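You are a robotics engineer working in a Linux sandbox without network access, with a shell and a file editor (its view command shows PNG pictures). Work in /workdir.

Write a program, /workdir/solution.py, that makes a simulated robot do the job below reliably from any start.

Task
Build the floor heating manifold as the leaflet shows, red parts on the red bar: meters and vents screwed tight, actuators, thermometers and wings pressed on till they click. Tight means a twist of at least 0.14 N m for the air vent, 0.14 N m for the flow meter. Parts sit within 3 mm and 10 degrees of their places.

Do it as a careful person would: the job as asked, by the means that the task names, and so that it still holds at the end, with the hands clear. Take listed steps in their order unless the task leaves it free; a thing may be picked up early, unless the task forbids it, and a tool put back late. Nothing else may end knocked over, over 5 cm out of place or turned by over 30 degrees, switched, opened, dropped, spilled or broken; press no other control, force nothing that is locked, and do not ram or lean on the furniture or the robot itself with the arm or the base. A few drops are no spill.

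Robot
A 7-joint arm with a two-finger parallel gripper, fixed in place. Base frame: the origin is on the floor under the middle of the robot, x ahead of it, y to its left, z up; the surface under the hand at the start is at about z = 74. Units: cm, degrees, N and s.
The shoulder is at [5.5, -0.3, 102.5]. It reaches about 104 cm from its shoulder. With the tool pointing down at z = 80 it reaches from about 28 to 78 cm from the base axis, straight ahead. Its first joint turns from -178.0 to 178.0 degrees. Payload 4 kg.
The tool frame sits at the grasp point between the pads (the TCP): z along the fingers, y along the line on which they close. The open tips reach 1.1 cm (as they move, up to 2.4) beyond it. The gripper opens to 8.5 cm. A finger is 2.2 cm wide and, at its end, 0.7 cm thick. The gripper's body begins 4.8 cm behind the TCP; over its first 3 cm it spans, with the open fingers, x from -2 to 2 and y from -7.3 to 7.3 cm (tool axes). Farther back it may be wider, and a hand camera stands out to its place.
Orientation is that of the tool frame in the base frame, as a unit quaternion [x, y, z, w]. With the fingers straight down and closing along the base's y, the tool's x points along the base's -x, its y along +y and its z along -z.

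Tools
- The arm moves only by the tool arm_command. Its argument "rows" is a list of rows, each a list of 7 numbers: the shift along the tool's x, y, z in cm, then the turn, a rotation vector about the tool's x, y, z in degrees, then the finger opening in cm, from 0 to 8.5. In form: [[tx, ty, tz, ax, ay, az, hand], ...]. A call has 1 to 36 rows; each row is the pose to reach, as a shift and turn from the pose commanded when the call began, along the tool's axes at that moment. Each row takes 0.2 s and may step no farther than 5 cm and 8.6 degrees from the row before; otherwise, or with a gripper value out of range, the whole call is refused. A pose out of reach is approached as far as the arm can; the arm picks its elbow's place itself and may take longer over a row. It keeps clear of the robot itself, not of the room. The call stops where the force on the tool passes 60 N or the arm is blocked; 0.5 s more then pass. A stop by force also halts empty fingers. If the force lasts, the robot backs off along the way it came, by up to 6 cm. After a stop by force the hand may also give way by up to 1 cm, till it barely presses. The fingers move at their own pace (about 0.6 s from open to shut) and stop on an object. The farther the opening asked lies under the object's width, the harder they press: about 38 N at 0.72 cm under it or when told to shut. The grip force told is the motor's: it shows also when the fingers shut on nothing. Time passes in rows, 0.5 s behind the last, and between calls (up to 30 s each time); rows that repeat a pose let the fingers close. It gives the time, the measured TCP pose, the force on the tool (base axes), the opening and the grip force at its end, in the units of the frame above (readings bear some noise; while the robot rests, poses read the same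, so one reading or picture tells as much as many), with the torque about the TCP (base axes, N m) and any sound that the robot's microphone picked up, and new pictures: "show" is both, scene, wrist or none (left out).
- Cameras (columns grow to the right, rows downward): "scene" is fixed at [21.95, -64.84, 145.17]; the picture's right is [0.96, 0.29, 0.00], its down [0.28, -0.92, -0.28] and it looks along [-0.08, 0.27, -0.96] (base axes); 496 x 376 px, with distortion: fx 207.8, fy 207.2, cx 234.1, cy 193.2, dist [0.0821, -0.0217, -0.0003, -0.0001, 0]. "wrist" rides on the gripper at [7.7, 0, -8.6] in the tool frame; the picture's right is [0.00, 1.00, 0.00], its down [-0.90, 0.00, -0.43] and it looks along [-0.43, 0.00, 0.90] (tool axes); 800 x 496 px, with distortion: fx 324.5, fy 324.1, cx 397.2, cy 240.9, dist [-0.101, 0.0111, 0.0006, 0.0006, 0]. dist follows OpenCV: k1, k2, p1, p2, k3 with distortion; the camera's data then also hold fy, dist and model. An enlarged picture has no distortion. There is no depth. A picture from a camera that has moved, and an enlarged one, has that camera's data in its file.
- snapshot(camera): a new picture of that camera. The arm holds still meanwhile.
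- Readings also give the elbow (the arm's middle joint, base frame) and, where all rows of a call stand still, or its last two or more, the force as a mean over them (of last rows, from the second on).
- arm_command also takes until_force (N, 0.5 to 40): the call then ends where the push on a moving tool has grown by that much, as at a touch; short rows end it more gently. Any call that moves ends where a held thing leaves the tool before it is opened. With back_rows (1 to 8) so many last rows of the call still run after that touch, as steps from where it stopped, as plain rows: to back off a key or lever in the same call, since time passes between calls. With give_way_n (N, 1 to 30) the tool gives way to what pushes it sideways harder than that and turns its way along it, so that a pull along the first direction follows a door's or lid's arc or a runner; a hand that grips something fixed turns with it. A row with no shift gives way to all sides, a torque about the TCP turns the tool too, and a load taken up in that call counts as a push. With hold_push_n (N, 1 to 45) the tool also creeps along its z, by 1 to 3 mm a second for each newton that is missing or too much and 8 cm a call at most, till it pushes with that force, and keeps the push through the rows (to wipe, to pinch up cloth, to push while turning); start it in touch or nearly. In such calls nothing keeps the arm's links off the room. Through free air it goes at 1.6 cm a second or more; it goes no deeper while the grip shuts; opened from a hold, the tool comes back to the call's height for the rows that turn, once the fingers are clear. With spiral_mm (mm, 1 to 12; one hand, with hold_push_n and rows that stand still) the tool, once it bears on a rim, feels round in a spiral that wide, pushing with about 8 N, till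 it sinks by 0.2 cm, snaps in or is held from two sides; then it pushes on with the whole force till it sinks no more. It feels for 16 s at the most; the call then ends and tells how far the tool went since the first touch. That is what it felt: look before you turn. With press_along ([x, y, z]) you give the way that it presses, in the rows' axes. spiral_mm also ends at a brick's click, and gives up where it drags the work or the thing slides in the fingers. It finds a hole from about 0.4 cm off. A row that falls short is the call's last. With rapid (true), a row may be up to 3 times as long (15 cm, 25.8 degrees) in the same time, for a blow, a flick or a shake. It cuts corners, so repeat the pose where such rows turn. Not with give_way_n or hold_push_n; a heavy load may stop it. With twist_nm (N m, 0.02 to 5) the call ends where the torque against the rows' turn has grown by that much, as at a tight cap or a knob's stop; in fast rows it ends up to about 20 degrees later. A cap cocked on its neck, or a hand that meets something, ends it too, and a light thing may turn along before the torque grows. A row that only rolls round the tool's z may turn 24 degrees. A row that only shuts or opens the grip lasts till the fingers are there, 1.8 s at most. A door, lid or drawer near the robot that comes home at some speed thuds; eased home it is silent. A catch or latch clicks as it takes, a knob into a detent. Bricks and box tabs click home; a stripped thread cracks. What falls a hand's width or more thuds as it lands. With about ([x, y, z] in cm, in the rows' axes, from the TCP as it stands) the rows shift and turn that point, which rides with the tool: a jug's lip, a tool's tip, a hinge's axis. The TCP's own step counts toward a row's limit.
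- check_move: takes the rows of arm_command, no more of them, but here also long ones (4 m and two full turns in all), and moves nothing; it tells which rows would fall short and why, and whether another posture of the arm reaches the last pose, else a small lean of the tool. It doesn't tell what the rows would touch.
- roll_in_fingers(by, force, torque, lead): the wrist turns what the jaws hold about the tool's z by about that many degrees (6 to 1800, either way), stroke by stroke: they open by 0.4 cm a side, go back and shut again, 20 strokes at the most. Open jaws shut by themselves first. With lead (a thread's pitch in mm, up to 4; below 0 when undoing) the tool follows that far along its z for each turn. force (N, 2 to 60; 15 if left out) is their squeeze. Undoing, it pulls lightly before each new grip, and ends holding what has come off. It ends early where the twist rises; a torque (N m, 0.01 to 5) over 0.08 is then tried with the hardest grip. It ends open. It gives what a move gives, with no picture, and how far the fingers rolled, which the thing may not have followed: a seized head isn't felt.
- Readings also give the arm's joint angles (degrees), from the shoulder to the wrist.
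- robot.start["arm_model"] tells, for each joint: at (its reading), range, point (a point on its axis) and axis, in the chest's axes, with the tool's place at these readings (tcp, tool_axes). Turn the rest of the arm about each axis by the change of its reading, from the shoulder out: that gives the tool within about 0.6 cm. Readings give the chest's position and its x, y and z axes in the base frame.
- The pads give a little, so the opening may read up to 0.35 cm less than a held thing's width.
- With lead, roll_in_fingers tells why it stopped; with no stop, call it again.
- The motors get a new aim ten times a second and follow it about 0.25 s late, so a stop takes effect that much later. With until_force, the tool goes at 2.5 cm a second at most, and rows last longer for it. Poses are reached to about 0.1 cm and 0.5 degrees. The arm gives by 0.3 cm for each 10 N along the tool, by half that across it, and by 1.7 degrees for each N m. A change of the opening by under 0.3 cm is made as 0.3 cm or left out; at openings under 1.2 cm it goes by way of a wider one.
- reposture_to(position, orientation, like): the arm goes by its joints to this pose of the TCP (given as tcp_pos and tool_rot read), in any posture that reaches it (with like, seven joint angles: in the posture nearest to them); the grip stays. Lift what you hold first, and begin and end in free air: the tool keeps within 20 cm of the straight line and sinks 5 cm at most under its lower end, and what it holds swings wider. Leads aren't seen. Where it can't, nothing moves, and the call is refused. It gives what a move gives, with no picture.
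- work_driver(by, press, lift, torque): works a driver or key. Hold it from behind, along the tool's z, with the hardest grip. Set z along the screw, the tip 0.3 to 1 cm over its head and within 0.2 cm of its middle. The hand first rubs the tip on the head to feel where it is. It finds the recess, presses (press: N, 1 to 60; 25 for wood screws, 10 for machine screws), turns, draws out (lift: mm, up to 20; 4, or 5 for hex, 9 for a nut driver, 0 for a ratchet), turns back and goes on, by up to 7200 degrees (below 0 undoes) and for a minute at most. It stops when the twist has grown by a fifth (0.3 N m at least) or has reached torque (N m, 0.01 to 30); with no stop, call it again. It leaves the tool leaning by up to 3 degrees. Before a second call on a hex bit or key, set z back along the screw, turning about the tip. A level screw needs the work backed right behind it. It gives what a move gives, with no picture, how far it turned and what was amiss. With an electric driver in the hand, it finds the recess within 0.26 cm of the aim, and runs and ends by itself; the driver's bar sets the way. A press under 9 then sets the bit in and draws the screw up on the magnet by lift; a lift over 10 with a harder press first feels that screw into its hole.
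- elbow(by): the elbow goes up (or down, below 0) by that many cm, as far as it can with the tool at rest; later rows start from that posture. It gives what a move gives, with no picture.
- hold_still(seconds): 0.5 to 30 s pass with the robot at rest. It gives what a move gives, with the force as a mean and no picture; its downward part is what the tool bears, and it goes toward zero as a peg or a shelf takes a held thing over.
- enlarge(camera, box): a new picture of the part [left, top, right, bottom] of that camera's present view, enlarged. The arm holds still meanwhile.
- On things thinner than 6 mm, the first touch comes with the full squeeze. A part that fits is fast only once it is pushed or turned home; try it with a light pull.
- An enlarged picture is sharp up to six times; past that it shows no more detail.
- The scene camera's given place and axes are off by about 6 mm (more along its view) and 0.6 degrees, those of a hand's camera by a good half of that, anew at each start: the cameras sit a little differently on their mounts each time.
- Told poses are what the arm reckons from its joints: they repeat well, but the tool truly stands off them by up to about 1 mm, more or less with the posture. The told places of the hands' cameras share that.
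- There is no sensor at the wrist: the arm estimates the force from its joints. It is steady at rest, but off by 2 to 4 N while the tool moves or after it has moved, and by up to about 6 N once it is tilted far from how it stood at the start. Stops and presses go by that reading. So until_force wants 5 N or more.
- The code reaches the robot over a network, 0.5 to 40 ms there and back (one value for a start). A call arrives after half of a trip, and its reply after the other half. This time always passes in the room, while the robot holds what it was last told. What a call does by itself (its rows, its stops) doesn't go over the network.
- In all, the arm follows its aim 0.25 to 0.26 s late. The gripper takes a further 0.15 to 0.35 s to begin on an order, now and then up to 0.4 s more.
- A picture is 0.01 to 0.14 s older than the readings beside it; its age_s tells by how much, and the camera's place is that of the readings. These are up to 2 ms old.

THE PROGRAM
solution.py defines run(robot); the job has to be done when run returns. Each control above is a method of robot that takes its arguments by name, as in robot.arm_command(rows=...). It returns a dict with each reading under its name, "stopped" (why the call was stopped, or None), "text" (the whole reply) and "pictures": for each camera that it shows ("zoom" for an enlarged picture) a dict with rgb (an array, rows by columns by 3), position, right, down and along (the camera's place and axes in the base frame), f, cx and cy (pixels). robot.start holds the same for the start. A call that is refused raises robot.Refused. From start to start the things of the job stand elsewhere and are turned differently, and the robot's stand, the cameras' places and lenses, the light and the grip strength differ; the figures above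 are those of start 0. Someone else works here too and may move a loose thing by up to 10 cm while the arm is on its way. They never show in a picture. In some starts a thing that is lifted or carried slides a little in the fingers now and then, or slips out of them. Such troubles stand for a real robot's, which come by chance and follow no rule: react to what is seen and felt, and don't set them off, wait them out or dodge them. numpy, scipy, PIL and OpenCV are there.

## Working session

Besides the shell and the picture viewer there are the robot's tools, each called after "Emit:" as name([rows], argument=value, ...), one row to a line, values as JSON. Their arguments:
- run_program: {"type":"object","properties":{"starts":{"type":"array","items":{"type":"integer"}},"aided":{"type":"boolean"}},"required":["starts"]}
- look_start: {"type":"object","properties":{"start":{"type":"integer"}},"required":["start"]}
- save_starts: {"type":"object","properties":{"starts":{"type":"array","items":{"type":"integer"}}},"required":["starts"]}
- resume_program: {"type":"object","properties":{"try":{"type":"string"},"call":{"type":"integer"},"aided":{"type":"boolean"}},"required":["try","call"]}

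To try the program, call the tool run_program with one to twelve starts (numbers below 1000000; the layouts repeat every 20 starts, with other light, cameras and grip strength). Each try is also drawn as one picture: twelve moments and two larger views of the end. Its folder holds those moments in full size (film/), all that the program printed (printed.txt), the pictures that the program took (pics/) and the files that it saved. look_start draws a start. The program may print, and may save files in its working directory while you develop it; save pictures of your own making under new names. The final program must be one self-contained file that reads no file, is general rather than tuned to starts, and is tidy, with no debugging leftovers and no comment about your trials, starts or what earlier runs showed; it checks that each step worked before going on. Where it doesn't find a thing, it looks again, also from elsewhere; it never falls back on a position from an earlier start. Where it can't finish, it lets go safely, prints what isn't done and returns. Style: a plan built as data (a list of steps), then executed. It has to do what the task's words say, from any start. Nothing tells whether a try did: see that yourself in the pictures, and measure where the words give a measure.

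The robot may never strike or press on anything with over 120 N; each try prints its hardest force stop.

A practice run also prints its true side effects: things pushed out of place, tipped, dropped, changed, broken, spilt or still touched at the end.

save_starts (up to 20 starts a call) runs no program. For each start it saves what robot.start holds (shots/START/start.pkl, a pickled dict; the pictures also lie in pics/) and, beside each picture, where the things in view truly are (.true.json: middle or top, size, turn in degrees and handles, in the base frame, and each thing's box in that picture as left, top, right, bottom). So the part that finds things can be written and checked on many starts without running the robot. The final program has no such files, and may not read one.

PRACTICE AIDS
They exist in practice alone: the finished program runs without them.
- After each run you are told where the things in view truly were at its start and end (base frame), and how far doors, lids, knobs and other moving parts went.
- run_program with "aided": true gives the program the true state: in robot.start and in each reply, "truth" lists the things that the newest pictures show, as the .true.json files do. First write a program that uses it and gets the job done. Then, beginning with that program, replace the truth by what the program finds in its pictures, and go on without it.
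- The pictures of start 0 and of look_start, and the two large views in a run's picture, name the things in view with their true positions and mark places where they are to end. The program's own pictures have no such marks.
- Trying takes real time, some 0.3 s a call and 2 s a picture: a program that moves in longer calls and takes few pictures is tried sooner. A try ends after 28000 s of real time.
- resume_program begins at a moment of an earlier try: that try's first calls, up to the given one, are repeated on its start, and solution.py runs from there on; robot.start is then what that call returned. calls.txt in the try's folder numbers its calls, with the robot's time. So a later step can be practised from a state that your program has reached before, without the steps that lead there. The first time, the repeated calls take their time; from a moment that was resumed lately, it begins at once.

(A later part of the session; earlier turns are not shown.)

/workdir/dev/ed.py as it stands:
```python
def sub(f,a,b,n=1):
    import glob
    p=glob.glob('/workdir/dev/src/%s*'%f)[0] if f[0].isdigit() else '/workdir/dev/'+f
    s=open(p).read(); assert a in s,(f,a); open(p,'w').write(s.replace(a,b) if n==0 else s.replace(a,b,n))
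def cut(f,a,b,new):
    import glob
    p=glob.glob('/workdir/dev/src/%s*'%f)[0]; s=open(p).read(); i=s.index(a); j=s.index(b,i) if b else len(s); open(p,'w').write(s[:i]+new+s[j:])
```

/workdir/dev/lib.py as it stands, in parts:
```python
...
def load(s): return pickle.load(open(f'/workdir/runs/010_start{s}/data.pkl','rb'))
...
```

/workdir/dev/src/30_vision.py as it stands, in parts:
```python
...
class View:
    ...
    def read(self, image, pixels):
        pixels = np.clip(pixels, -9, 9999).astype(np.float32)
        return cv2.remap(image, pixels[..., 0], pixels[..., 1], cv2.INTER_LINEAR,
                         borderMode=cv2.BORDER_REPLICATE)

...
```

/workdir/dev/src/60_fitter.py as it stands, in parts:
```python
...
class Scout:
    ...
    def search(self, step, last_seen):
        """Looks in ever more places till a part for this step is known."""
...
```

Emit:
run_program(starts=[0,2,6,9,13,14,16,18], aided=true)

```text
start 0: the program ran to its end; ended at 2314 s after 1014 calls; force stops 0; side effects: none; picture: runs/014_start0/film.png
truly, at the start (base frame, cm): heating manifold middle [34.0, -44.9, 78.1], turned -134.0 degrees; locking ring middle [60.2, -18.7, 75.2], turned 127.0 degrees; valve insert middle [8.2, -58.3, 76.0], turned 91.0 degrees; locking ring middle [54.4, -9.9, 75.2], turned -119.0 degrees; valve insert middle [2.9, -67.1, 76.0], turned 16.0 degrees; valve insert middle [-0.7, -62.5, 76.0], turned -123.0 degrees; locking ring middle [47.0, -24.0, 75.2], turned -135.0 degrees; air vent middle [43.8, -13.0, 76.2], turned 163.0 degrees; flow meter middle [62.4, -31.8, 75.2], turned -169.0 degrees; pipe thermometer middle [41.7, -18.8, 76.0], turned -135.0 degrees; air vent middle [24.0, -71.4, 75.6],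 turned 27.0 degrees; pipe thermometer middle [-8.2, -58.6, 75.5], turned -64.0 degrees; valve actuator middle [6.7, -75.3, 77.4], turned -135.0 degrees; valve wing middle [12.1, -73.6, 75.5], turned 136.0 degrees; valve actuator middle [17.0, -58.7, 76.6], turned 176.0 degrees; flow meter middle [54.9, -23.1, 75.8], turned 29.0 degrees
truly, at the end (base frame, cm): heating manifold middle [34.0, -44.9, 78.1], turned -134.0 degrees; locking ring middle [25.2, -46.8, 83.9], turned 17.0 degrees; locking ring middle [32.1, -39.6, 83.9], turned 136.0 degrees; locking ring middle [28.7, -43.2, 83.9], turned 122.0 degrees; air vent middle [21.4, -50.8, 83.8], turned -50.0 degrees; flow meter middle [28.7, -43.2, 84.0], turned -159.0 degrees; pipe thermometer middle [35.9, -35.6, 82.3], turned -132.0 degrees; air vent middle [28.6, -57.7, 83.8], turned 5.0 degrees; pipe thermometer middle [43.2, -42.5, 82.3], turned -134.0 degrees; valve actuator middle [39.4, -46.5, 83.6], turned -115.0 degrees; valve wing middle [47.0, -38.6, 82.4], turned -137.0 degrees; valve actuator middle [35.9, -50.1, 83.6], turned 170.0 degrees; flow meter middle [32.1, -39.6, 84.0], turned 22.0 degrees; valve wing middle [39.7, -31.7, 82.4], turned -134.0 degrees; valve actuator middle [32.4, -53.7, 83.6], turned 1.0 degrees; flow meter middle [25.2, -46.8, 84.0], turned -14.0 degrees

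start 2: the program ran to its end; ended at 2214 s after 981 calls; force stops 0; side effects: none; picture: runs/014_start2/film.png
truly, at the start (base frame, cm): heating manifold middle [38.3, -45.5, 78.1], turned 139.0 degrees; locking ring middle [57.3, -19.5, 75.2], turned -25.0 degrees; valve insert middle [-0.1, -71.8, 76.0], turned 55.0 degrees; locking ring middle [63.4, -39.8, 74.6], turned 125.0 degrees; valve insert middle [4.0, -73.1, 76.1], turned -136.0 degrees; valve insert middle [5.1, -59.2, 76.0], turned 108.0 degrees; locking ring middle [61.7, -23.1, 75.2], turned -120.0 degrees; air vent middle [69.0, -19.9, 76.2], turned -154.0 degrees; flow meter middle [58.8, -12.2, 75.7], turned 101.0 degrees; pipe thermometer middle [53.3, -27.4, 76.0], turned 42.0 degrees; air vent middle [3.2, -66.1, 76.2], turned 32.0 degrees; pipe thermometer middle [10.9, -51.4, 76.0], turned 92.0 degrees; valve actuator middle [9.2, -78.5, 77.4], turned -136.0 degrees; valve wing middle [28.2, -73.9, 74.9], turned 178.0 degrees; valve actuator middle [20.9, -66.4, 76.6], turned 20.0 degrees; flow meter middle [70.0, -32.4, 75.2], turned 120.0 degrees
truly, at the end (base frame, cm): heating manifold middle [38.8, -45.1, 78.1], turned 137.0 degrees; locking ring middle [44.0, -43.1, 83.9], turned -52.0 degrees; locking ring middle [40.4, -39.7, 83.9], turned 123.0 degrees; locking ring middle [36.7, -36.3, 83.9], turned 142.0 degrees; air vent middle [25.9, -39.9, 83.8], turned 32.0 degrees; flow meter middle [44.1, -43.1, 84.0], turned 14.0 degrees; pipe thermometer middle [48.1, -46.8, 82.3], turned 135.0 degrees; air vent middle [32.7, -32.6, 83.8], turned 85.0 degrees; pipe thermometer middle [41.3, -54.2, 82.3], turned 137.0 degrees; valve actuator middle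 [37.3, -50.5, 83.6], turned -111.0 degrees; valve wing middle [45.4, -57.9, 82.4], turned 137.0 degrees; valve actuator middle [33.6, -47.1, 83.6], turned 16.0 degrees; flow meter middle [40.4, -39.7, 84.0], turned -71.0 degrees; valve wing middle [52.1, -50.6, 82.4], turned 137.0 degrees; valve actuator middle [29.9, -43.7, 83.6], turned 80.0 degrees; flow meter middle [36.7, -36.3, 84.0], turned 47.0 degrees

start 6: the program ran to its end; ended at 2625 s after 1218 calls; force stops 0; side effects: none; picture: runs/014_start6/film.png
truly, at the start (base frame, cm): heating manifold middle [34.9, 38.5, 78.1], turned -47.0 degrees; locking ring middle [14.7, 51.9, 75.2], turned 120.0 degrees; valve insert middle [50.8, 24.0, 76.0], turned 115.0 degrees; locking ring middle [0.9, 56.6, 75.2], turned -68.0 degrees; valve insert middle [64.2, 30.9, 75.4], turned 125.0 degrees; valve insert middle [54.6, 18.5, 76.0], turned 115.0 degrees; locking ring middle [10.3, 57.7, 75.2], turned 56.0 degrees; air vent middle [7.7, 50.1, 76.2], turned 163.0 degrees; flow meter middle [10.0, 73.2, 75.7], turned -25.0 degrees; pipe thermometer middle [-4.2, 61.7, 76.0], turned -29.0 degrees; air vent middle [72.0, 23.5, 75.6], turned -83.0 degrees; pipe thermometer middle [47.5, 16.9, 76.0], turned 6.0 degrees; valve actuator middle [68.2, 13.8, 77.4], turned -45.0 degrees; valve wing middle [60.4, 4.5, 75.5], turned 157.0 degrees; valve actuator middle [56.9, 25.1, 77.4], turned -45.0 degrees; flow meter middle [22.9, 73.6, 75.2], turned 24.0 degrees
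truly, at the end (base frame, cm): heating manifold middle [34.8, 38.2, 78.1], turned -47.0 degrees; locking ring middle [32.8, 33.0, 83.9], turned 153.0 degrees; locking ring middle [36.2, 29.4, 83.9], turned 2.0 degrees; locking ring middle [29.4, 36.7, 83.9], turned 26.0 degrees; air vent middle [47.2, 32.1, 83.8], turned 180.0 degrees; flow meter middle [36.2, 29.3, 84.0], turned -122.0 degrees; pipe thermometer middle [25.7, 40.7, 82.3], turned -49.0 degrees; air vent middle [39.9, 25.3, 83.8], turned 145.0 degrees; pipe thermometer middle [33.0, 47.5, 82.3], turned -50.0 degrees; valve actuator middle [43.5, 36.1, 83.6], turned -69.0 degrees; valve wing middle [29.3, 51.6, 82.4], turned -48.0 degrees; valve actuator middle [36.7, 43.5, 83.6], turned -13.0 degrees; flow meter middle [32.8, 33.0, 84.0], turned 32.0 degrees; valve wing middle [8.4, 61.6, 75.5], turned 102.0 degrees; valve actuator middle [40.1, 39.8, 83.6], turned 32.0 degrees; flow meter middle [29.4, 36.7, 84.0], turned 105.0 degrees
FAILED red wing at -16 cm on the red bar the fingers missed the part

start 9: the program ran to its end; ended at 3002 s after 1267 calls; force stops 0; side effects: none; picture: runs/014_start9/film.png
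truly, at the start (base frame, cm): heating manifold middle [54.6, -13.5, 78.1], turned -91.0 degrees; locking ring middle [59.1, 14.3, 75.2], turned -170.0 degrees; valve insert middle [44.6, -56.1, 76.0], turned -179.0 degrees; locking ring middle [60.3, 26.0, 75.2], turned 62.0 degrees; valve insert middle [59.7, -42.2, 76.0], turned -173.0 degrees; valve insert middle [71.9, -39.4, 75.4], turned -102.0 degrees; locking ring middle [71.7, 12.8, 74.6], turned 123.0 degrees; air vent middle [52.7, 22.2, 76.2], turned -95.0 degrees; flow meter middle [52.9, 15.5, 75.8], turned -113.0 degrees; pipe thermometer middle [43.2, 13.7, 76.0], turned 24.0 degrees; air vent middle [55.2, -48.8, 76.2], turned 80.0 degrees; pipe thermometer middle [49.3, -34.7, 76.0], turned 53.0 degrees; valve actuator middle [64.8, -54.9, 76.6], turned 74.0 degrees; valve wing middle [45.1, -43.2, 75.5], turned 33.0 degrees; valve actuator middle [63.0, -37.5, 77.4], turned -90.0 degrees; flow meter middle [65.6, 20.8, 75.9], turned -158.0 degrees
truly, at the end (base frame, cm): heating manifold middle [54.5, -13.5, 78.1], turned -91.0 degrees; locking ring middle [49.6, -11.0, 83.9], turned -146.0 degrees; valve insert middle [44.6, -56.1, 76.0], turned -179.0 degrees; locking ring middle [49.4, -20.9, 82.4], turned -24.0 degrees; valve insert middle [59.7, -42.2, 76.0], turned -173.0 degrees; valve insert middle [71.9, -39.4, 75.4], turned -102.0 degrees; locking ring middle [49.6, -16.0, 82.4], turned 40.0 degrees; air vent middle [52.7, 22.2, 76.2], turned -95.0 degrees; flow meter middle [49.6, -10.9, 84.0], turned -45.0 degrees; pipe thermometer middle [43.2, 13.7, 76.0], turned 24.0 degrees; air vent middle [55.2, -48.8, 76.2], turned 80.0 degrees; pipe thermometer middle [49.3, -34.7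, 76.0], turned 53.0 degrees; valve actuator middle [64.8, -54.9, 76.6], turned 74.0 degrees; valve wing middle [45.1, -43.2, 75.5], turned 33.0 degrees; valve actuator middle [63.0, -37.5, 77.4], turned -90.0 degrees; flow meter middle [53.2, 28.8, 77.6], turned 103.0 degrees
FAILED flow meter at 0 cm on the red bar the part is not where it was
FAILED flow meter at 5 cm on the red bar the part is not where it was
CRASH "zoom"]
              ~~~~~~~~~~~~~~~~~~^^^^^^^^^^^^^^^^^^^^^^^^^^^^^^^^^^^^^^^^^^^^^^^^^
  File "solution.py", line 2127, in f
    if DEV['t'] > DEV.get('limit', 3500): raise TimeoutError('dev limit')
                                          ^^^^^^^^^^^^^^^^^^^^^^^^^^^^^^^
TimeoutError: dev limit

start 13: the program ran to its end; ended at 2024 s after 843 calls; force stops 0; side effects: none; picture: runs/014_start13/film.png
truly, at the start (base frame, cm): heating manifold middle [51.2, -0.8, 78.1], turned 174.0 degrees; locking ring middle [67.1, 36.1, 74.6], turned 78.0 degrees; valve insert middle [53.3, -18.8, 76.0], turned -66.0 degrees; locking ring middle [56.5, 37.6, 75.2], turned -18.0 degrees; valve insert middle [54.4, -35.8, 76.0], turned 60.0 degrees; valve insert middle [53.2, -28.0, 76.0], turned 6.0 degrees; locking ring middle [48.8, 26.5, 75.2], turned -89.0 degrees; air vent middle [39.7, 38.5, 76.2], turned 1.0 degrees; flow meter middle [50.9, 34.3, 75.7], turned 10.0 degrees; pipe thermometer middle [41.3, 26.3, 76.0], turned -89.0 degrees; air vent middle [66.7, -26.6, 75.6], turned 13.0 degrees; pipe thermometer middle [35.7, -40.7, 75.5], turned -162.0 degrees; valve actuator middle [59.8, -39.8, 76.6], turned 74.0 degrees; valve wing middle [64.6, -31.9, 75.0], turned -168.0 degrees; valve actuator middle [58.9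, -22.2, 76.6], turned -124.0 degrees; flow meter middle [68.0, 45.1, 75.2], turned -15.0 degrees
truly, at the end (base frame, cm): heating manifold middle [51.2, -0.7, 78.1], turned 174.0 degrees; locking ring middle [44.3, 5.1, 83.9], turned 58.0 degrees; locking ring middle [49.3, 4.5, 83.9], turned -79.0 degrees; locking ring middle [54.2, 3.9, 83.9], turned -148.0 degrees; air vent middle [38.8, 5.6, 83.8], turned 54.0 degrees; flow meter middle [54.2, 4.0, 84.0], turned -102.0 degrees; pipe thermometer middle [59.7, 3.4, 82.3], turned 173.0 degrees; air vent middle [37.7, -4.3, 83.8], turned -86.0 degrees; pipe thermometer middle [58.6, -6.6, 82.3], turned 171.0 degrees; valve actuator middle [43.2, -4.9, 83.6], turned 9.0 degrees; valve wing middle [64.1, -7.2, 82.4], turned 174.0 degrees; valve actuator middle [48.2, -5.4, 83.6], turned -117.0 degrees; flow meter middle [44.3, 5.0, 84.0], turned -128.0 degrees; valve wing middle [65.1, 2.8, 82.4], turned -6.0 degrees; valve actuator middle [53.1, -6.0, 83.6], turned -68.0 degrees; flow meter middle [49.2, 4.5, 84.0], turned -30.0 degrees

start 14: the program ran to its end; ended at 1888 s after 876 calls; force stops 0; side effects: none; picture: runs/014_start14/film.png
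truly, at the start (base frame, cm): heating manifold middle [40.9, 36.7, 78.1], turned -49.0 degrees; locking ring middle [25.4, 59.2, 75.2], turned -139.0 degrees; valve insert middle [40.4, 13.8, 75.1], turned 48.0 degrees; locking ring middle [12.0, 58.2, 75.2], turned -74.0 degrees; valve insert middle [56.7, 12.7, 76.0], turned 140.0 degrees; valve insert middle [60.9, 14.1, 76.0], turned -124.0 degrees; locking ring middle [23.4, 71.5, 74.6], turned -164.0 degrees; air vent middle [12.3, 50.5, 76.2], turned -23.0 degrees; flow meter middle [10.8, 69.3, 75.9], turned -3.0 degrees; pipe thermometer middle [15.2, 45.6, 76.0], turned -45.0 degrees; air vent middle [67.2, 28.0, 75.6], turned -3.0 degrees; pipe thermometer middle [53.9, 19.5, 76.0], turned -154.0 degrees; valve actuator middle [74.4, 10.8, 76.6], turned -174.0 degrees; valve wing middle [71.1, 23.8, 74.9], turned 42.0 degrees; valve actuator middle [60.5, 21.6, 77.4], turned -45.0 degrees; flow meter middle [16.6, 75.4, 75.6], turned 10.0 degrees
truly, at the end (base frame, cm): heating manifold middle [40.9, 36.6, 78.1], turned -49.0 degrees; locking ring middle [38.8, 31.5, 83.9], turned 160.0 degrees; locking ring middle [35.5, 35.2, 83.9], turned -179.0 degrees; locking ring middle [42.0, 27.7, 83.9], turned -121.0 degrees; air vent middle [45.6, 23.5, 83.8], turned 107.0 degrees; flow meter middle [38.7, 31.5, 84.0], turned 65.0 degrees; pipe thermometer middle [31.8, 39.4, 82.3], turned -50.0 degrees; air vent middle [53.2, 30.1, 83.8], turned -11.0 degrees; pipe thermometer middle [39.4, 45.9, 82.3], turned -51.0 degrees; valve actuator middle [46.3, 38.0, 83.6], turned 22.0 degrees; valve wing middle [71.1, 23.8, 74.9], turned 42.0 degrees; valve actuator middle [43.0, 41.8, 83.6], turned -22.0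 degrees; flow meter middle [35.4, 35.2, 84.0], turned -47.0 degrees; valve wing middle [4.2, 58.0, 75.5], turned -94.0 degrees; valve actuator middle [49.6, 34.2, 83.6], turned -90.0 degrees; flow meter middle [42.0, 27.7, 84.0], turned -73.0 degrees
FAILED red wing at -16 cm on the red bar the arm finds no way
FAILED blue wing at -16 cm on the blue bar the arm finds no way

start 16: the program ran to its end; ended at 2088 s after 882 calls; force stops 0; side effects: none; picture: runs/014_start16/film.png
truly, at the start (base frame, cm): heating manifold middle [31.4, -50.0, 78.1], turned -134.0 degrees; locking ring middle [56.6, -17.1, 75.2], turned 43.0 degrees; valve insert middle [7.6, -63.0, 76.1], turned -35.0 degrees; locking ring middle [54.5, -24.0, 75.2], turned 154.0 degrees; valve insert middle [11.2, -69.0, 76.0], turned -133.0 degrees; valve insert middle [15.1, -78.6, 76.0], turned -41.0 degrees; locking ring middle [59.9, -42.9, 74.6], turned -63.0 degrees; air vent middle [68.3, -34.2, 75.6], turned -54.0 degrees; flow meter middle [64.6, -21.2, 75.8], turned 28.0 degrees; pipe thermometer middle [41.2, -22.9, 76.0], turned -168.0 degrees; air vent middle [10.4, -76.1, 76.2], turned 170.0 degrees; pipe thermometer middle [3.5, -59.7, 76.0], turned 110.0 degrees; valve actuator middle [9.1, -83.4, 76.6], turned 55.0 degrees; valve wing middle [-3.9, -71.8, 75.7], turned -135.0 degrees; valve actuator middle [16.7, -66.0, 76.6], turned 106.0 degrees; flow meter middle [60.4, -28.8, 75.7], turned 162.0 degrees
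truly, at the end (base frame, cm): heating manifold middle [31.0, -49.8, 78.1], turned -135.0 degrees; locking ring middle [29.3, -44.5, 83.9], turned -61.0 degrees; locking ring middle [25.7, -48.1, 83.9], turned 68.0 degrees; locking ring middle [22.2, -51.6, 83.9], turned 170.0 degrees; air vent middle [18.3, -55.4, 83.8], turned 30.0 degrees; flow meter middle [25.7, -48.0, 84.0], turned -41.0 degrees; pipe thermometer middle [33.2, -40.6, 82.3], turned -138.0 degrees; air vent middle [25.3, -62.5, 83.8], turned 78.0 degrees; pipe thermometer middle [40.2, -47.7, 82.3], turned -141.0 degrees; valve actuator middle [36.3, -51.6, 83.6], turned -159.0 degrees; valve wing middle [44.1, -43.8, 82.4], turned -135.0 degrees; valve actuator middle [32.8, -55.1, 83.6], turned -19.0 degrees; flow meter middle [22.2, -51.5, 84.0], turned -42.0 degrees; valve wing middle [37.1, -36.7, 82.4], turned 45.0 degrees; valve actuator middle [29.2, -58.6, 83.6], turned -22.0 degrees; flow meter middle [29.3, -44.5, 84.0], turned 59.0 degrees

start 18: the program ran to its end; ended at 3004 s after 1268 calls; force stops 0; side effects: none; picture: runs/014_start18/film.png
truly, at the start (base frame, cm): heating manifold middle [39.7, -35.5, 78.1], turned 44.0 degrees; locking ring middle [71.9, -8.1, 75.2], turned -77.0 degrees; valve insert middle [27.3, -53.5, 76.0], turned -72.0 degrees; locking ring middle [85.0, -18.9, 74.6], turned 11.0 degrees; valve insert middle [21.3, -56.7, 76.1], turned 76.0 degrees; valve insert middle [31.2, -70.1, 75.4], turned -54.0 degrees; locking ring middle [61.7, -22.6, 75.2], turned 81.0 degrees; air vent middle [64.2, -4.1, 76.2], turned -30.0 degrees; flow meter middle [57.5, -13.1, 75.8], turned -115.0 degrees; pipe thermometer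 middle [52.7, -15.2, 76.0], turned -135.0 degrees; air vent middle [12.8, -52.2, 76.2], turned -130.0 degrees; pipe thermometer middle [18.0, -49.9, 76.0], turned -135.0 degrees; valve actuator middle [17.3, -71.8, 77.4], turned -135.0 degrees; valve wing middle [5.8, -59.0, 75.5], turned -178.0 degrees; valve actuator middle [30.0, -61.5, 76.6], turned 143.0 degrees; flow meter middle [70.6, -34.0, 75.2], turned -43.0 degrees
truly, at the end (base frame, cm): heating manifold middle [39.4, -35.1, 78.1], turned 46.0 degrees; locking ring middle [44.7, -36.9, 83.9], turned -131.0 degrees; locking ring middle [48.2, -33.3, 83.9], turned -59.0 degrees; locking ring middle [41.1, -40.4, 83.9], turned 23.0 degrees; air vent middle [52.0, -29.3, 83.8], turned 46.0 degrees; flow meter middle [41.2, -40.4, 84.0], turned -161.0 degrees; pipe thermometer middle [37.3, -44.3, 82.3], turned 44.0 degrees; air vent middle [44.9, -22.3, 83.8], turned -114.0 degrees; pipe thermometer middle [30.2, -37.3, 82.3], turned 45.0 degrees; valve actuator middle [34.0, -33.4, 83.6], turned -104.0 degrees; valve wing middle [5.7, -63.1, 75.5], turned 66.0 degrees; valve actuator middle [41.1, -26.3, 83.6], turned -96.0 degrees; flow meter middle [44.7, -36.8, 84.0], turned -71.0 degrees; valve wing middle [33.5, -48.3, 82.4], turned -134.0 degrees; valve actuator middle [37.5, -29.8, 83.6], turned 134.0 degrees; flow meter middle [48.2, -33.3, 84.0], turned 167.0 degrees
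FAILED air vent at 10.5 cm on the blue bar the part cannot be gripped where it lies
CRASH "zoom"]
              ~~~~~~~~~~~~~~~~~~^^^^^^^^^^^^^^^^^^^^^^^^^^^^^^^^^^^^^^^^^^^^^^^^^
  File "solution.py", line 2127, in f
    if DEV['t'] > DEV.get('limit', 3500): raise TimeoutError('dev limit')
                                          ^^^^^^^^^^^^^^^^^^^^^^^^^^^^^^^
TimeoutError: dev limit
```

```bash
cd /workdir; cat > dev/sum.py <<'EOF'
import sys,glob,re,collections
for d in sorted(glob.glob('/workdir/runs/%s_start*'%sys.argv[1]),key=lambda d:int(d.split('start')[1])):
    L=open(d+'/log.txt').read().split('\n'); print('==',d.split('/')[-1],L[-2][:60]); step=''; last=None; n=0
    for l in L:
        w=l.split()
        if len(w)<3: continue
        if w[2]=='STEP': step=' '.join(w[3:]).replace(' cm on the','').replace(' bar','').replace(' at ','@')
        key=None
        if w[2] in('TROUBLE','FAILED','REFUSED'): key=' '.join(w[2:])[:100]
        elif 'heard' in l and not re.search('heard: (snap|click)',l): key='HEARD '+l.split('heard')[1][:50]
        elif 'stopped' in l and not re.search('changed by as much|twist at the wrist',l): key='STOP '+l.split('stopped')[1][:70]
        if key:
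            if (step,key)==last: n+=1; print('+',end=''); continue
            print('\n ',w[0],w[1],step,'|',key,end=' '); last=(step,key)
    print()
EOF
python dev/sum.py 014 | cut -c1-200 | awk 'NF' | head -120
```

```text
== 014_start0 1007 2314 END cpu 97 rss 291
  562 1525 actuator@0 blue | REFUSED reposture_to it found no way there; nothing moved {'position': array([ 15.5, -63.1, 84.1]),  
  563 1526 actuator@0 blue | REFUSED reposture_to it found no way there; nothing moved {'position': array([ 15.5, -63.1, 87.1]),  
  564 1527 actuator@0 blue | REFUSED reposture_to it found no way there; nothing moved {'position': array([ 15.5, -63.1, 91.1]),  
  624 1637 actuator@5 blue | REFUSED reposture_to it found no way there; nothing moved {'position': array([ -1.1, -65.9, 84.8]),  
  625 1638 actuator@5 blue | REFUSED reposture_to it found no way there; nothing moved {'position': array([ -1.1, -65.9, 87.8]),  
  626 1639 actuator@5 blue | REFUSED reposture_to it found no way there; nothing moved {'position': array([ -1.1, -65.9, 91.8]),  
  747 1833 red wing@-16 red | TROUBLE in advance : the fingers missed the part ++++
  869 2046 red wing@-16 red | REFUSED reposture_to it found no way there; nothing moved {'position': array([ 50.4, -22.5, 86.5]),  
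  871 2048 red wing@-16 red | HEARD : thud stopped: the held thing left the tool; the  
  871 2048 red wing@-16 red | TROUBLE in travel : a swing was stopped: the held thing left the tool; the commanded pose is now the 
== 014_start2  976 2214 END cpu 102 rss 285
  139 376 flow meter@0 red | STOP  in row 10: it sank and bears again, or is held from two sides; 
  145 387 flow meter@0 red | STOP : the jaws are shut, and hold nothing 
  148 389 flow meter@0 red | TROUBLE in make_fast : the part is not on its seat 
  243 662 flow meter@5 red | TROUBLE in plan : the part cannot be gripped where it lies ++++++++
  620 1495 air vent@10.5 blue | REFUSED reposture_to it found no way there; nothing moved {'position': array([ 62.6, -15.2, 88.6]),  
  621 1496 air vent@10.5 blue | REFUSED reposture_to it found no way there; nothing moved {'position': array([ 62.6, -15.2, 92.6]),  
  682 1731 air vent@10.5 blue | TROUBLE in height_on_seat : the manifold has moved 
  751 1845 actuator@0 blue | TROUBLE in advance : the part is not where it was 
  874 2050 blue thermometer@-10.5 blue | STOP  in row 10: it sank and bears again, or is held from two sides; 
  895 2079 red wing@-16 red | REFUSED reposture_to it found no way there; nothing moved {'position': array([ 55.7, -12.2, 83. ]),  
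  896 2080 red wing@-16 red | REFUSED reposture_to it found no way there; nothing moved {'position': array([ 55.7, -12.2, 86. ]),  
  897 2081 red wing@-16 red | REFUSED reposture_to it found no way there; nothing moved {'position': array([ 55.7, -12.2, 90. ]),  
  923 2134 red wing@-16 red | STOP  in row 10: it sank and bears again, or is held from two sides; 
== 014_start6 1165 2625 END cpu 133 rss 291
  232 660 flow meter@5 red | REFUSED reposture_to it found no way there; nothing moved {'position': array([ 8.7, 66.4, 83.4]), 'o 
  233 661 flow meter@5 red | REFUSED reposture_to it found no way there; nothing moved {'position': array([ 8.7, 66.4, 86.4]), 'o 
  234 662 flow meter@5 red | REFUSED reposture_to it found no way there; nothing moved {'position': array([ 8.7, 66.4, 90.4]), 'o 
  361 984 valve insert@-5 blue | STOP : the held thing left the tool; the commanded pose is now the m 
  361 984 valve insert@-5 blue | TROUBLE in travel : a swing was stopped: the held thing left the tool; the commanded pose is now the 
  438 1094 valve insert@5 blue | STOP  in row 1: the held thing left the tool; the commanded pose is  
  440 1104 valve insert@5 blue | TROUBLE in advance : the part slipped out 
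  441 1106 valve insert@5 blue | REFUSED reposture_to it found no way there; nothing moved {'position': array([ -2.7, 56.5, 100.7]),  ++++
  444 1111 valve insert@5 blue | REFUSED reposture_to it found no way there; nothing moved {'position': array([ 1.7, 55.1, 120.4]), ' 
  447 1114 valve insert@5 blue | REFUSED reposture_to it found no way there; nothing moved {'position': array([ 4.1, 43.4, 99.1]), 'o ++
  447 1114 valve insert@5 blue | REFUSED reposture_to it found no way there; nothing moved {'position': array([ 1.6, 54.7, 109.9]), ' 
  447 1114 valve insert@5 blue | REFUSED reposture_to it found no way there; nothing moved {'position': array([ 4.1, 43.4, 99.1]), 'o 
  447 1114 valve insert@5 blue | REFUSED reposture_to it found no way there; nothing moved {'position': array([ 2.2, 53.1, 117.7]), ' 
  448 1116 valve insert@5 blue | REFUSED reposture_to it found no way there; nothing moved {'position': array([ 4.1, 43.4, 103.4]), ' 
  448 1116 valve insert@5 blue | REFUSED reposture_to it found no way there; nothing moved {'position': array([ 4. , 49.3, 128.3]), ' 
  461 1150 valve insert@5 blue | STOP : the held thing left the tool; the commanded pose is now the m 
  461 1150 valve insert@5 blue | TROUBLE in travel : a swing was stopped: the held thing left the tool; the commanded pose is now the 
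  462 1151 valve insert@5 blue | REFUSED reposture_to it found no way there; nothing moved {'position': array([-2.2, 55. , 99.1]), 'o ++
  464 1154 valve insert@5 blue | REFUSED reposture_to it found no way there; nothing moved {'position': array([ 3.7, 56.2, 104.2]), ' 
  464 1154 valve insert@5 blue | REFUSED reposture_to it found no way there; nothing moved {'position': array([-2.2, 55. , 99.1]), 'o 
  464 1154 valve insert@5 blue | REFUSED reposture_to it found no way there; nothing moved {'position': array([ 6.3, 54.7, 116.5]), ' 
  465 1155 valve insert@5 blue | REFUSED reposture_to it found no way there; nothing moved {'position': array([ -2.2, 55. , 103.4]),  
  465 1155 valve insert@5 blue | REFUSED reposture_to it found no way there; nothing moved {'position': array([ 7.6, 50.9, 126.9]), ' 
  465 1155 valve insert@5 blue | REFUSED reposture_to it found no way there; nothing moved {'position': array([ 0.1, 53.5, 100.7]), ' ++
  465 1155 valve insert@5 blue | REFUSED reposture_to it found no way there; nothing moved {'position': array([ 6.7, 55.3, 110.4]), ' 
  465 1155 valve insert@5 blue | REFUSED reposture_to it found no way there; nothing moved {'position': array([ 0.1, 53.5, 100.7]), ' 
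  465 1155 valve insert@5 blue | REFUSED reposture_to it found no way there; nothing moved {'position': array([ 7.2, 53.6, 118.2]), ' 
  465 1155 valve insert@5 blue | REFUSED reposture_to it found no way there; nothing moved {'position': array([ 0.1, 53.5, 103.3]), ' 
  465 1155 valve insert@5 blue | REFUSED reposture_to it found no way there; nothing moved {'position': array([ 8.3, 50.1, 127. ]), ' 
  465 1155 valve insert@5 blue | REFUSED reposture_to it found no way there; nothing moved {'position': array([ 2.9, 53.5, 102.2]), ' ++
  465 1155 valve insert@5 blue | REFUSED reposture_to it found no way there; nothing moved {'position': array([ 7.7, 55.1, 110.8]), ' 
  465 1155 valve insert@5 blue | REFUSED reposture_to it found no way there; nothing moved {'position': array([ 2.9, 53.5, 102.2]), ' 
  465 1155 valve insert@5 blue | REFUSED reposture_to it found no way there; nothing moved {'position': array([ 8.2, 53.3, 118.6]), ' 
  465 1155 valve insert@5 blue | REFUSED reposture_to it found no way there; nothing moved {'position': array([ 2.9, 53.5, 103.3]), ' 
  465 1155 valve insert@5 blue | REFUSED reposture_to it found no way there; nothing moved {'position': array([ 9.3, 49.8, 127.5]), ' 
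  467 1159 valve insert@5 blue | REFUSED reposture_to it found no way there; nothing moved {'position': array([ 6. , 42.7, 100.6]), ' ++
  467 1159 valve insert@5 blue | REFUSED reposture_to it found no way there; nothing moved {'position': array([ 6.6, 52.3, 111.3]), ' 
  467 1159 valve insert@5 blue | REFUSED reposture_to it found no way there; nothing moved {'position': array([ 6. , 42.7, 100.6]), ' 
  467 1159 valve insert@5 blue | REFUSED reposture_to it found no way there; nothing moved {'position': array([ 7. , 50.5, 118.9]), ' 
  467 1159 valve insert@5 blue | REFUSED reposture_to it found no way there; nothing moved {'position': array([ 6. , 42.7, 103.3]), ' 
  467 1159 valve insert@5 blue | REFUSED reposture_to it found no way there; nothing moved {'position': array([ 7.8, 46.8, 127.5]), ' 
  534 1276 air vent@10.5 red | REFUSED reposture_to it found no way there; nothing moved {'position': array([13.5, 59.6, 84.4]), 'o 
  535 1276 air vent@10.5 red | REFUSED reposture_to it found no way there; nothing moved {'position': array([13.5, 59.6, 87.4]), 'o 
  536 1277 air vent@10.5 red | REFUSED reposture_to it found no way there; nothing moved {'position': array([13.5, 59.6, 91.4]), 'o 
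  555 1315 air vent@10.5 red | STOP  in row 3: the held thing left the tool; the commanded pose is  
  557 1318 air vent@10.5 red | TROUBLE in advance : the part slipped out 
  566 1334 air vent@10.5 red | REFUSED reposture_to it found no way there; nothing moved {'position': array([16.2, 55.5, 90.5]), 'o 
  592 1384 air vent@10.5 red | STOP  in row 10: it sank and bears again, or is held from two sides; 
  638 1586 air vent@10.5 blue | TROUBLE in plan : the part cannot be gripped where it lies 
  833 2019 red wing@-16 red | TROUBLE in advance : the fingers missed the part +
  1123 2554 red wing@-16 red | FAILED red wing at -16 cm on the red bar the fingers missed the part 
== 014_start9 1266 3002 END cpu 442 rss 318
  142 395 flow meter@0 red | TROUBLE in advance : the part is not where it was ++++++++++++
  292 636 flow meter@0 red | FAILED flow meter at 0 cm on the red bar the part is not where it was 
  303 653 flow meter@5 red | TROUBLE in advance : the part is not where it was +++++++++++++
  480 935 flow meter@5 red | FAILED flow meter at 5 cm on the red bar the part is not where it was 
  534 1012 locking ring@5 red | TROUBLE in make_fast : the part is not on its seat 
  608 1215 locking ring@5 red | TROUBLE in plan : the part cannot be gripped where it lies +++++++++
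== 014_start13  842 2024 END cpu 76 rss 286
  445 1209 air vent@10.5 blue | REFUSED reposture_to it found no way there; nothing moved {'position': array([ 43.7, -37.8, 91.6]),  
  694 1734 red wing@-16 red | TROUBLE in advance : the fingers missed the part 
  781 1898 blue wing@-16 blue | TROUBLE in advance : the fingers missed the part +
== 014_start14  801 1888 END cpu 88 rss 288
  25 47  | REFUSED reposture_to it found no way there; nothing moved {'position': array([ -0.2, 54.9, 105.6]),  ++++
  28 54  | REFUSED reposture_to it found no way there; nothing moved {'position': array([ 11.7, 49.5, 122.7]),  
  28 54  | REFUSED reposture_to it found no way there; nothing moved {'position': array([ -0.2, 54.9, 105.6]),  
  28 54  | REFUSED reposture_to it found no way there; nothing moved {'position': array([ 12. , 45.1, 131.2]),  
  28 54  | REFUSED reposture_to it found no way there; nothing moved {'position': array([ -3. , 54.8, 104. ]),  ++
  29 56  | REFUSED reposture_to it found no way there; nothing moved {'position': array([ 4.2, 53.7, 113.3]), ' 
  29 56  | REFUSED reposture_to it found no way there; nothing moved {'position': array([ -3. , 54.8, 104. ]),  
  29 56  | REFUSED reposture_to it found no way there; nothing moved {'position': array([ 7.4, 49. , 126.3]), ' 
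  29 56  | REFUSED reposture_to it found no way there; nothing moved {'position': array([ -3. , 54.8, 104.2]),  
  29 56  | REFUSED reposture_to it found no way there; nothing moved {'position': array([ 8.4, 44. , 134.5]), ' 
  755 1803 red wing@-16 red | REFUSED reposture_to it found no way there; nothing moved {'position': array([ 2.7, 58.2, 86.1]), 'o 
  756 1804 red wing@-16 red | REFUSED reposture_to it found no way there; nothing moved {'position': array([ 2.7, 58.2, 90.1]), 'o 
  758 1808 red wing@-16 red | REFUSED reposture_to it found no way there; nothing moved {'position': array([ 2.7, 58.2, 86.1]), 'o 
  759 1808 red wing@-16 red | REFUSED reposture_to it found no way there; nothing moved {'position': array([ 2.7, 58.2, 96.1]), 'o 
  759 1808 red wing@-16 red | REFUSED reposture_to it found no way there; nothing moved {'position': array([ 3.3, 58.5, 111.5]), ' 
  760 1810 red wing@-16 red | REFUSED reposture_to it found no way there; nothing moved {'position': array([ 2.7, 58.2, 103.1]), ' 
  760 1810 red wing@-16 red | REFUSED reposture_to it found no way there; nothing moved {'position': array([ 5. , 53.1, 127.5]), ' 
  760 1810 red wing@-16 red | REFUSED reposture_to it found no way there; nothing moved {'position': array([-29.4, 78.6, 102.6]),  
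  762 1817 red wing@-16 red | REFUSED reposture_to it found no way there; nothing moved {'position': array([ 2.7, 58.2, 86.1]), 'o 
  762 1817 red wing@-16 red | REFUSED reposture_to it found no way there; nothing moved {'position': array([ 2.7, 58.2, 90.1]), 'o 
  763 1819 red wing@-16 red | REFUSED reposture_to it found no way there; nothing moved {'position': array([ 2.2, 74.2, 102.2]), ' 
  763 1819 red wing@-16 red | REFUSED reposture_to it found no way there; nothing moved {'position': array([ 2.7, 58.2, 96.1]), 'o 
  763 1819 red wing@-16 red | REFUSED reposture_to it found no way there; nothing moved {'position': array([ 2.7, 74.6, 125.6]), ' 
  763 1819 red wing@-16 red | REFUSED reposture_to it found no way there; nothing moved {'position': array([ 2.7, 58.2, 103.1]), ' 
  763 1819 red wing@-16 red | REFUSED reposture_to it found no way there; nothing moved {'position': array([ 5.6, 68.3, 140.1]), ' 
  763 1819 red wing@-16 red | TROUBLE in travel : the arm finds no way 
  765 1824 red wing@-16 red | REFUSED reposture_to it found no way there; nothing moved {'position': array([-29. , 73. , 90.9]), ' 
  766 1826 red wing@-16 red | REFUSED reposture_to it found no way there; nothing moved {'position': array([-19.3, 69.3, 93.5]), ' 
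  766 1826 red wing@-16 red | REFUSED reposture_to it found no way there; nothing moved {'position': array([-18.6, 68.8, 93.2]), ' 
  766 1826 red wing@-16 red | REFUSED reposture_to it found no way there; nothing moved {'position': array([-25. , 71. , 119.1]),  
  766 1826 red wing@-16 red | REFUSED reposture_to it found no way there; nothing moved {'position': array([-18.2, 69.5, 96.9]), ' 
```

View /workdir/runs/014_start13/film.png

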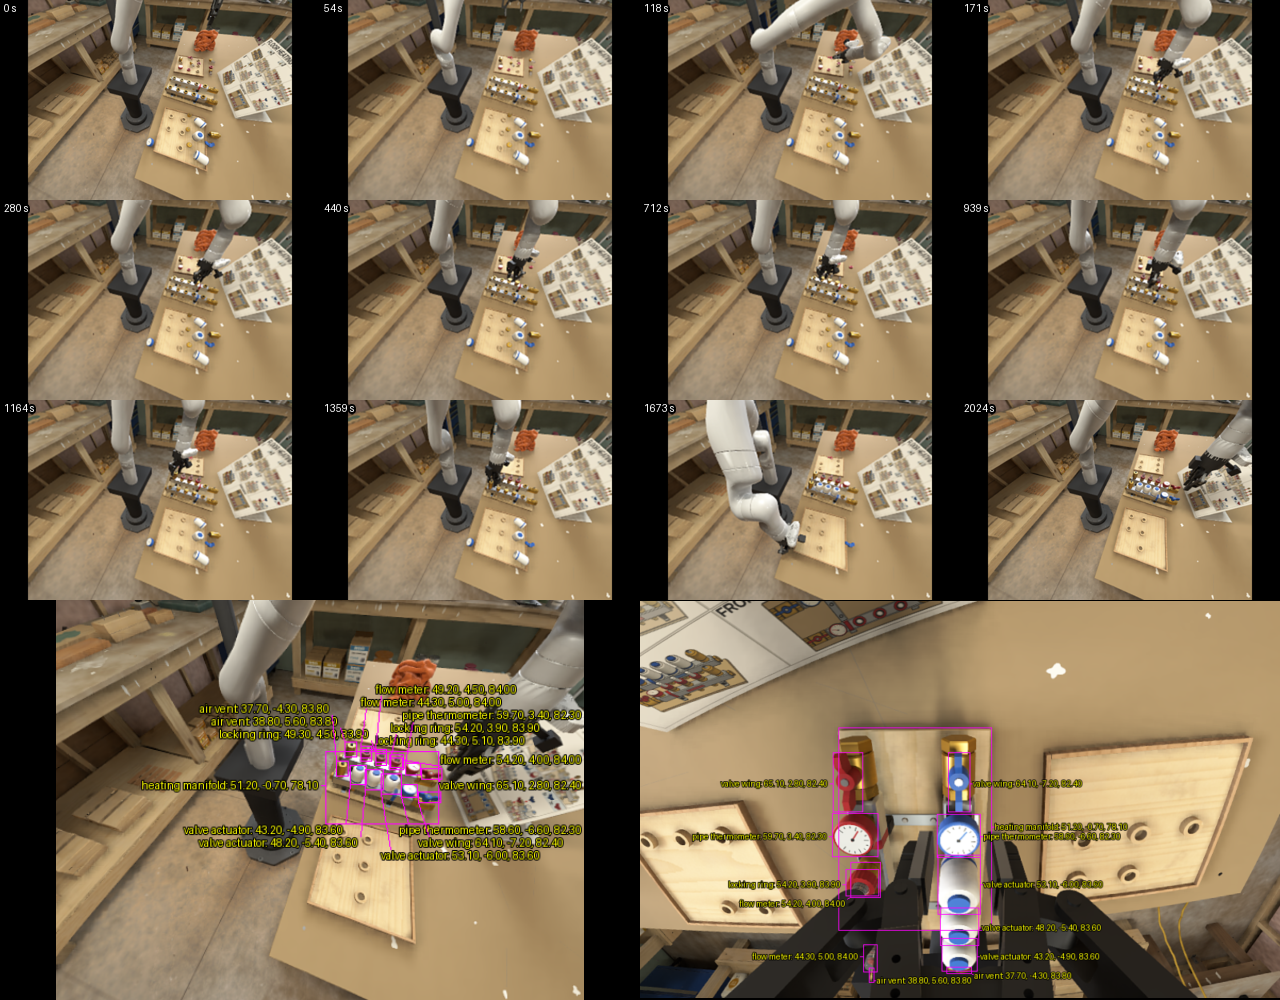

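```bash
cd /workdir; python - <<'EOF'
exec(open('/workdir/dev/ed.py').read())
sub('sum.py',"        if w[2] in('TROUBLE','FAILED','REFUSED'):","        if w[2]=='REFUSED': ref+=1; continue\n        if w[2] in('TROUBLE','FAILED'):")
sub('sum.py',"last=None; n=0","last=None; n=0; ref=0")
sub('sum.py',"    print()\n","    print('\\n  refused',ref)\n")
sub('sum.py',"twist at the wrist'","twist at the wrist|held thing left'")
EOF
python dev/sum.py 014 | cut -c1-170 | awk 'NF' | sed -n '/start14/,$p'
python - <<'EOF'
import glob,re
for d in sorted(glob.glob('/workdir/runs/014_start*')):
    L=open(d+'/log.txt').read().split('\n'); prev=None; k=0; lastn=-9
    for l in L:
        if '  . ' in l: prev=l
        if 'REFUSED' in l:
            n=int(l.split()[0])
            if n-lastn>12 and k<3:
                k+=1; print(d[-7:],n,re.search(r'\[[^\]]*\] F',prev).group(0)[:-2],re.search(r' j (\[.*?\])',prev).group(1),'->',re.sub(r'\s+',' ',re.sub(r"array|'|orientation.*?\)",'',l.split('moved')[1])))
            lastn=n
EOF
```

```text
== 014_start14  801 1888 END cpu 88 rss 288
  763 1819 red wing@-16 red | TROUBLE in travel : the arm finds no way ++++++++++++++
  784 1864 red wing@-16 red | FAILED red wing at -16 cm on the red bar the arm finds no way 
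  784 1864 blue wing@-16 blue | TROUBLE in travel : the arm finds no way +++++++++++++++
  800 1887 blue wing@-16 blue | FAILED blue wing at -16 cm on the blue bar the arm finds no way 
  refused 75
== 014_start16  880 2088 END cpu 87 rss 287
  215 618 flow meter@5 red | HEARD : thud 
  241 658 flow meter@5 red | STOP  in row 10: it sank and bears again, or is held from two sides; 
  339 928 valve insert@-5 blue | TROUBLE in advance : the fingers missed the part 
  387 1003 valve insert@0 blue | TROUBLE in advance : the fingers met something on the way to the part 
  503 1317 air vent@10.5 blue | TROUBLE in travel : a swing was stopped: the held thing left the tool; the commanded pose is now the 
  refused 2
== 014_start18 1264 3004 END cpu 207 rss 303
  582 1563 air vent@10.5 blue | TROUBLE in height_on_seat : the manifold has moved 
  586 1565 air vent@10.5 blue | TROUBLE in make_fast : the part is not on its seat 
  599 1599 air vent@10.5 blue | TROUBLE in plan : the part cannot be gripped where it lies +
  715 1902 air vent@10.5 blue | TROUBLE in advance : the part is not where it was 
  722 1915 air vent@10.5 blue | TROUBLE in plan : the part cannot be gripped where it lies 
  795 2095 air vent@10.5 blue | TROUBLE in advance : the part is not where it was +
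  824 2149 air vent@10.5 blue | TROUBLE in advance : the fingers met something on the way to the part 
  831 2165 air vent@10.5 blue | TROUBLE in plan : the part cannot be gripped where it lies ++
  929 2429 air vent@10.5 blue | TROUBLE in advance : the part is not where it was 
  936 2443 air vent@10.5 blue | TROUBLE in plan : the part cannot be gripped where it lies 
  941 2450 air vent@10.5 blue | FAILED air vent at 10.5 cm on the blue bar the part cannot be gripped where it lies 
  1096 2701 blue thermometer@-10.5 blue | STOP  in row 10: it sank and bears again, or is held from two sides; 
  1129 2752 red wing@-16 red | TROUBLE in advance : the fingers missed the part +
  1229 2929 blue wing@-16 blue | TROUBLE in advance : the fingers missed the part +
  refused 3
_start0 562 [16.18, -58.64, 84.78] [ -1 -65  42 -77] ->  {position: ([ 15.5, -63.1, 84.1]), , like: ([-102.6, 65.6, 0. , 54.6, -48.6, 81. , 122.3])}
_start0 624 [-0.8, -65.91, 83.63] [   4   40   82 -114] ->  {position: ([ -1.1, -65.9, 84.8]), , like: ([-77.7, 68.9, 0. , 41.3, 43. , 86.3, 64.9])}
_start0 869 [50.97, -22.68, 86.05] [   0   40  105 -142] ->  {position: ([ 50.4, -22.5, 86.5]), , like: ([-5.7, 47.5, 0. , 83.7, 38. , 72.3, 46.1])}
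start13 445 [65.54, -26.82, 91.06] [   3  -27   47 -118] ->  {position: ([ 43.7, -37.8, 91.6]), , like: ([-71.2, 62.2, 0. , 61.5, -50.3, 100.4, 135.1])}
start14 25 [38.71, 31.49, 88.24] [ 0  0 51 -3] ->  {position: ([ -0.2, 54.9, 105.6]), , like: ([110.1, 38.8, 0. , 54.7, 25.4, 94.3, -2.5])}
start14 755 [4.49, 57.58, 86.0] [-2  2 62 -7] ->  {position: ([ 2.7, 58.2, 86.1]), , like: ([112.8, 62.9, 0. , 53.7, 39.2, 89.8, 51.8])}
start16 211 [48.94, -31.64, 83.58] [ 1 34 73 49] ->  {position: ([ 49.5, -29.7, 83.2]), , like: ([ -4.5, 56. , 0. , 94.4, 65.9, 69. , -148.5])}
start18 145 [56.33, -40.02, 83.66] [ -1 -36  92 -61] ->  {position: ([ 15.1, -65.3, 84.3]), , like: ([-103.6, 73.8, 0. , 39. , -50.9, 91.1, 119.1])}
_start2 620 [68.06, -18.25, 86.95] [ -2  31  48 103] ->  {position: ([ 62.6, -15.2, 88.6]), , like: ([ 11. , 65.2, 0. , 60.7, 56.6, 92.2, -131.7])}
_start2 895 [55.05, -7.65, 83.2] [   2 -128   41  -12] ->  {position: ([ 55.7, -12.2, 83. ]), , like: ([-39.5, 60.4, 0. , 75.3, -46. , 82.6, 142.2])}
_start6 232 [10.43, 64.27, 83.57] [ -3 -34  97 -62] ->  {position: ([ 8.7, 66.4, 83.4]), , like: ([ 66.3, 75.9, 0. , 35.6, -50.9, 92. , 118.3])}
_start6 441 [13.0, 59.26, 86.27] [   3   40   93 -126] ->  {position: ([ -2.7, 56.5, 100.7]), , like: ([114. , 44.3, 0. , 55.7, 29.4, 90.9, -36.3])}
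_start6 462 [15.96, 55.28, 89.4] [   2   38   82 -126] ->  {position: ([-2.2, 55. , 99.1]), , like: ([114.9, 47.2, 0. , 55.1, 30.9, 95. , -71. ])}
```

```bash
cd /workdir; ls runs/014_start14 | grep -v "^d[0-9]" | head; ls runs/014_start14/film | head -20; python - <<'EOF'
import pickle,glob
for n in (14,6,0,18,2):
    s=pickle.load(open(f'/workdir/shots/{n}/start.pkl','rb')); print(n,s['pictures']['scene']['position'],s['tcp_pos'],s['chest position'],s['joint angles'])
EOF
sed -n '/^ 75[3-9] /p' runs/014_start14/log.txt | cut -c1-260 | sed 's/orientation.*//' | head -12; grep -n "repost" runs/014_start14/calls.txt | sed -n 1,3p | cut -c1-300
```

```text
calls.txt
film
film.png
log.txt
pics
printed.txt
solution.py
00_0s.png
01_52s.png
02_108s.png
03_178s.png
04_298s.png
05_416s.png
06_667s.png
07_872s.png
08_1077s.png
09_1333s.png
10_1561s.png
11_1888s.png
14 [ 40.01  49.95 144.94] [37.05, 31.57, 106.86] [0.0, 0.01, 102.49] [42.7, 18.4, -3.7, 80.1, 1.2, 81.5, 133.6]
6 [ 39.8  -49.66 145.29] [17.77, 42.4, 103.05] [-0.01, -0.0, 102.49] [74.8, 18.9, 0.7, 86.3, -0.2, 74.7, 105.9]
0 [ 21.95 -64.84 145.17] [26.08, -35.83, 104.44] [-0.01, 0.01, 102.49] [-60.9, 14.6, 0.1, 89.8, -0.1, 75.6, -119.0]
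18 [ 22.11 -64.82 129.23] [28.78, -35.85, 108.98] [-0.02, -0.0, 102.48] [-54.8, 15.3, 4.0, 80.4, -1.1, 84.3, -121.2]
2 [ 21.96 -64.86 145.21] [5.96, -42.11, 104.27] [0.01, 0.0, 102.48] [-89.7, 16.0, 0.8, 88.2, -0.2, 75.8, -89.5]
 753 1802   . arm_ [4.42, 57.57, 84.37] F [0.6, 0.7, -1.6] Tz -0.08 g 2.65 j [-2  2 59 -7]
 754 1802 CONFIRM True [0.92] moved [-0.03 -0.07  0.  ] err [-66.93  34.24   0.58] tilt 101/101 yaw -94/42.0
 754 1802 PLAN red wing [ 4.17 58.04 75.48] tilt 101 -> [ 4.2  58.1  74.54] tilt 0 cost 31.2 w 5.4 o 7.0 lean -46 54
 755 1803   . arm_ [4.49, 57.58, 86.0] F [1.6, 0.4, -0.5] Tz -0.15 g 2.65 j [-2  2 62 -7]
 755 1803 REFUSED reposture_to it found no way there; nothing moved {'position': array([ 2.7, 58.2, 86.1]), '
 756 1804   . arm_ [4.49, 57.58, 90.07] F [1.1, -0.6, -0.3] Tz 0.01 g 2.65 j [-2  2 67 -7]
 756 1804 REFUSED reposture_to it found no way there; nothing moved {'position': array([ 2.7, 58.2, 90.1]), '
 757 1806   . repo [4.0, 58.42, 95.65] F [2.0, -1.5, -0.7] Tz 0.02 g 2.65 j [-4 16 75 11]
 758 1808   . repo [3.42, 58.84, 94.27] F [0.4, 0.3, 0.3] Tz 0.07 g 2.65 j [-3 28 83 31]
 758 1808 REFUSED reposture_to it found no way there; nothing moved {'position': array([ 2.7, 58.2, 86.1]), '
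 759 1808   . arm_ [3.46, 58.81, 96.75] F [0.9, -0.6, -1.6] Tz 0.0 g 2.65 j [-3 28 86 33]
 759 1808 REFUSED reposture_to it found no way there; nothing moved {'position': array([ 2.7, 58.2, 96.1]), '
1:1 7.4 s reposture_to
3:3 9.7 s reposture_to
5:5 12.1 s reposture_to
```

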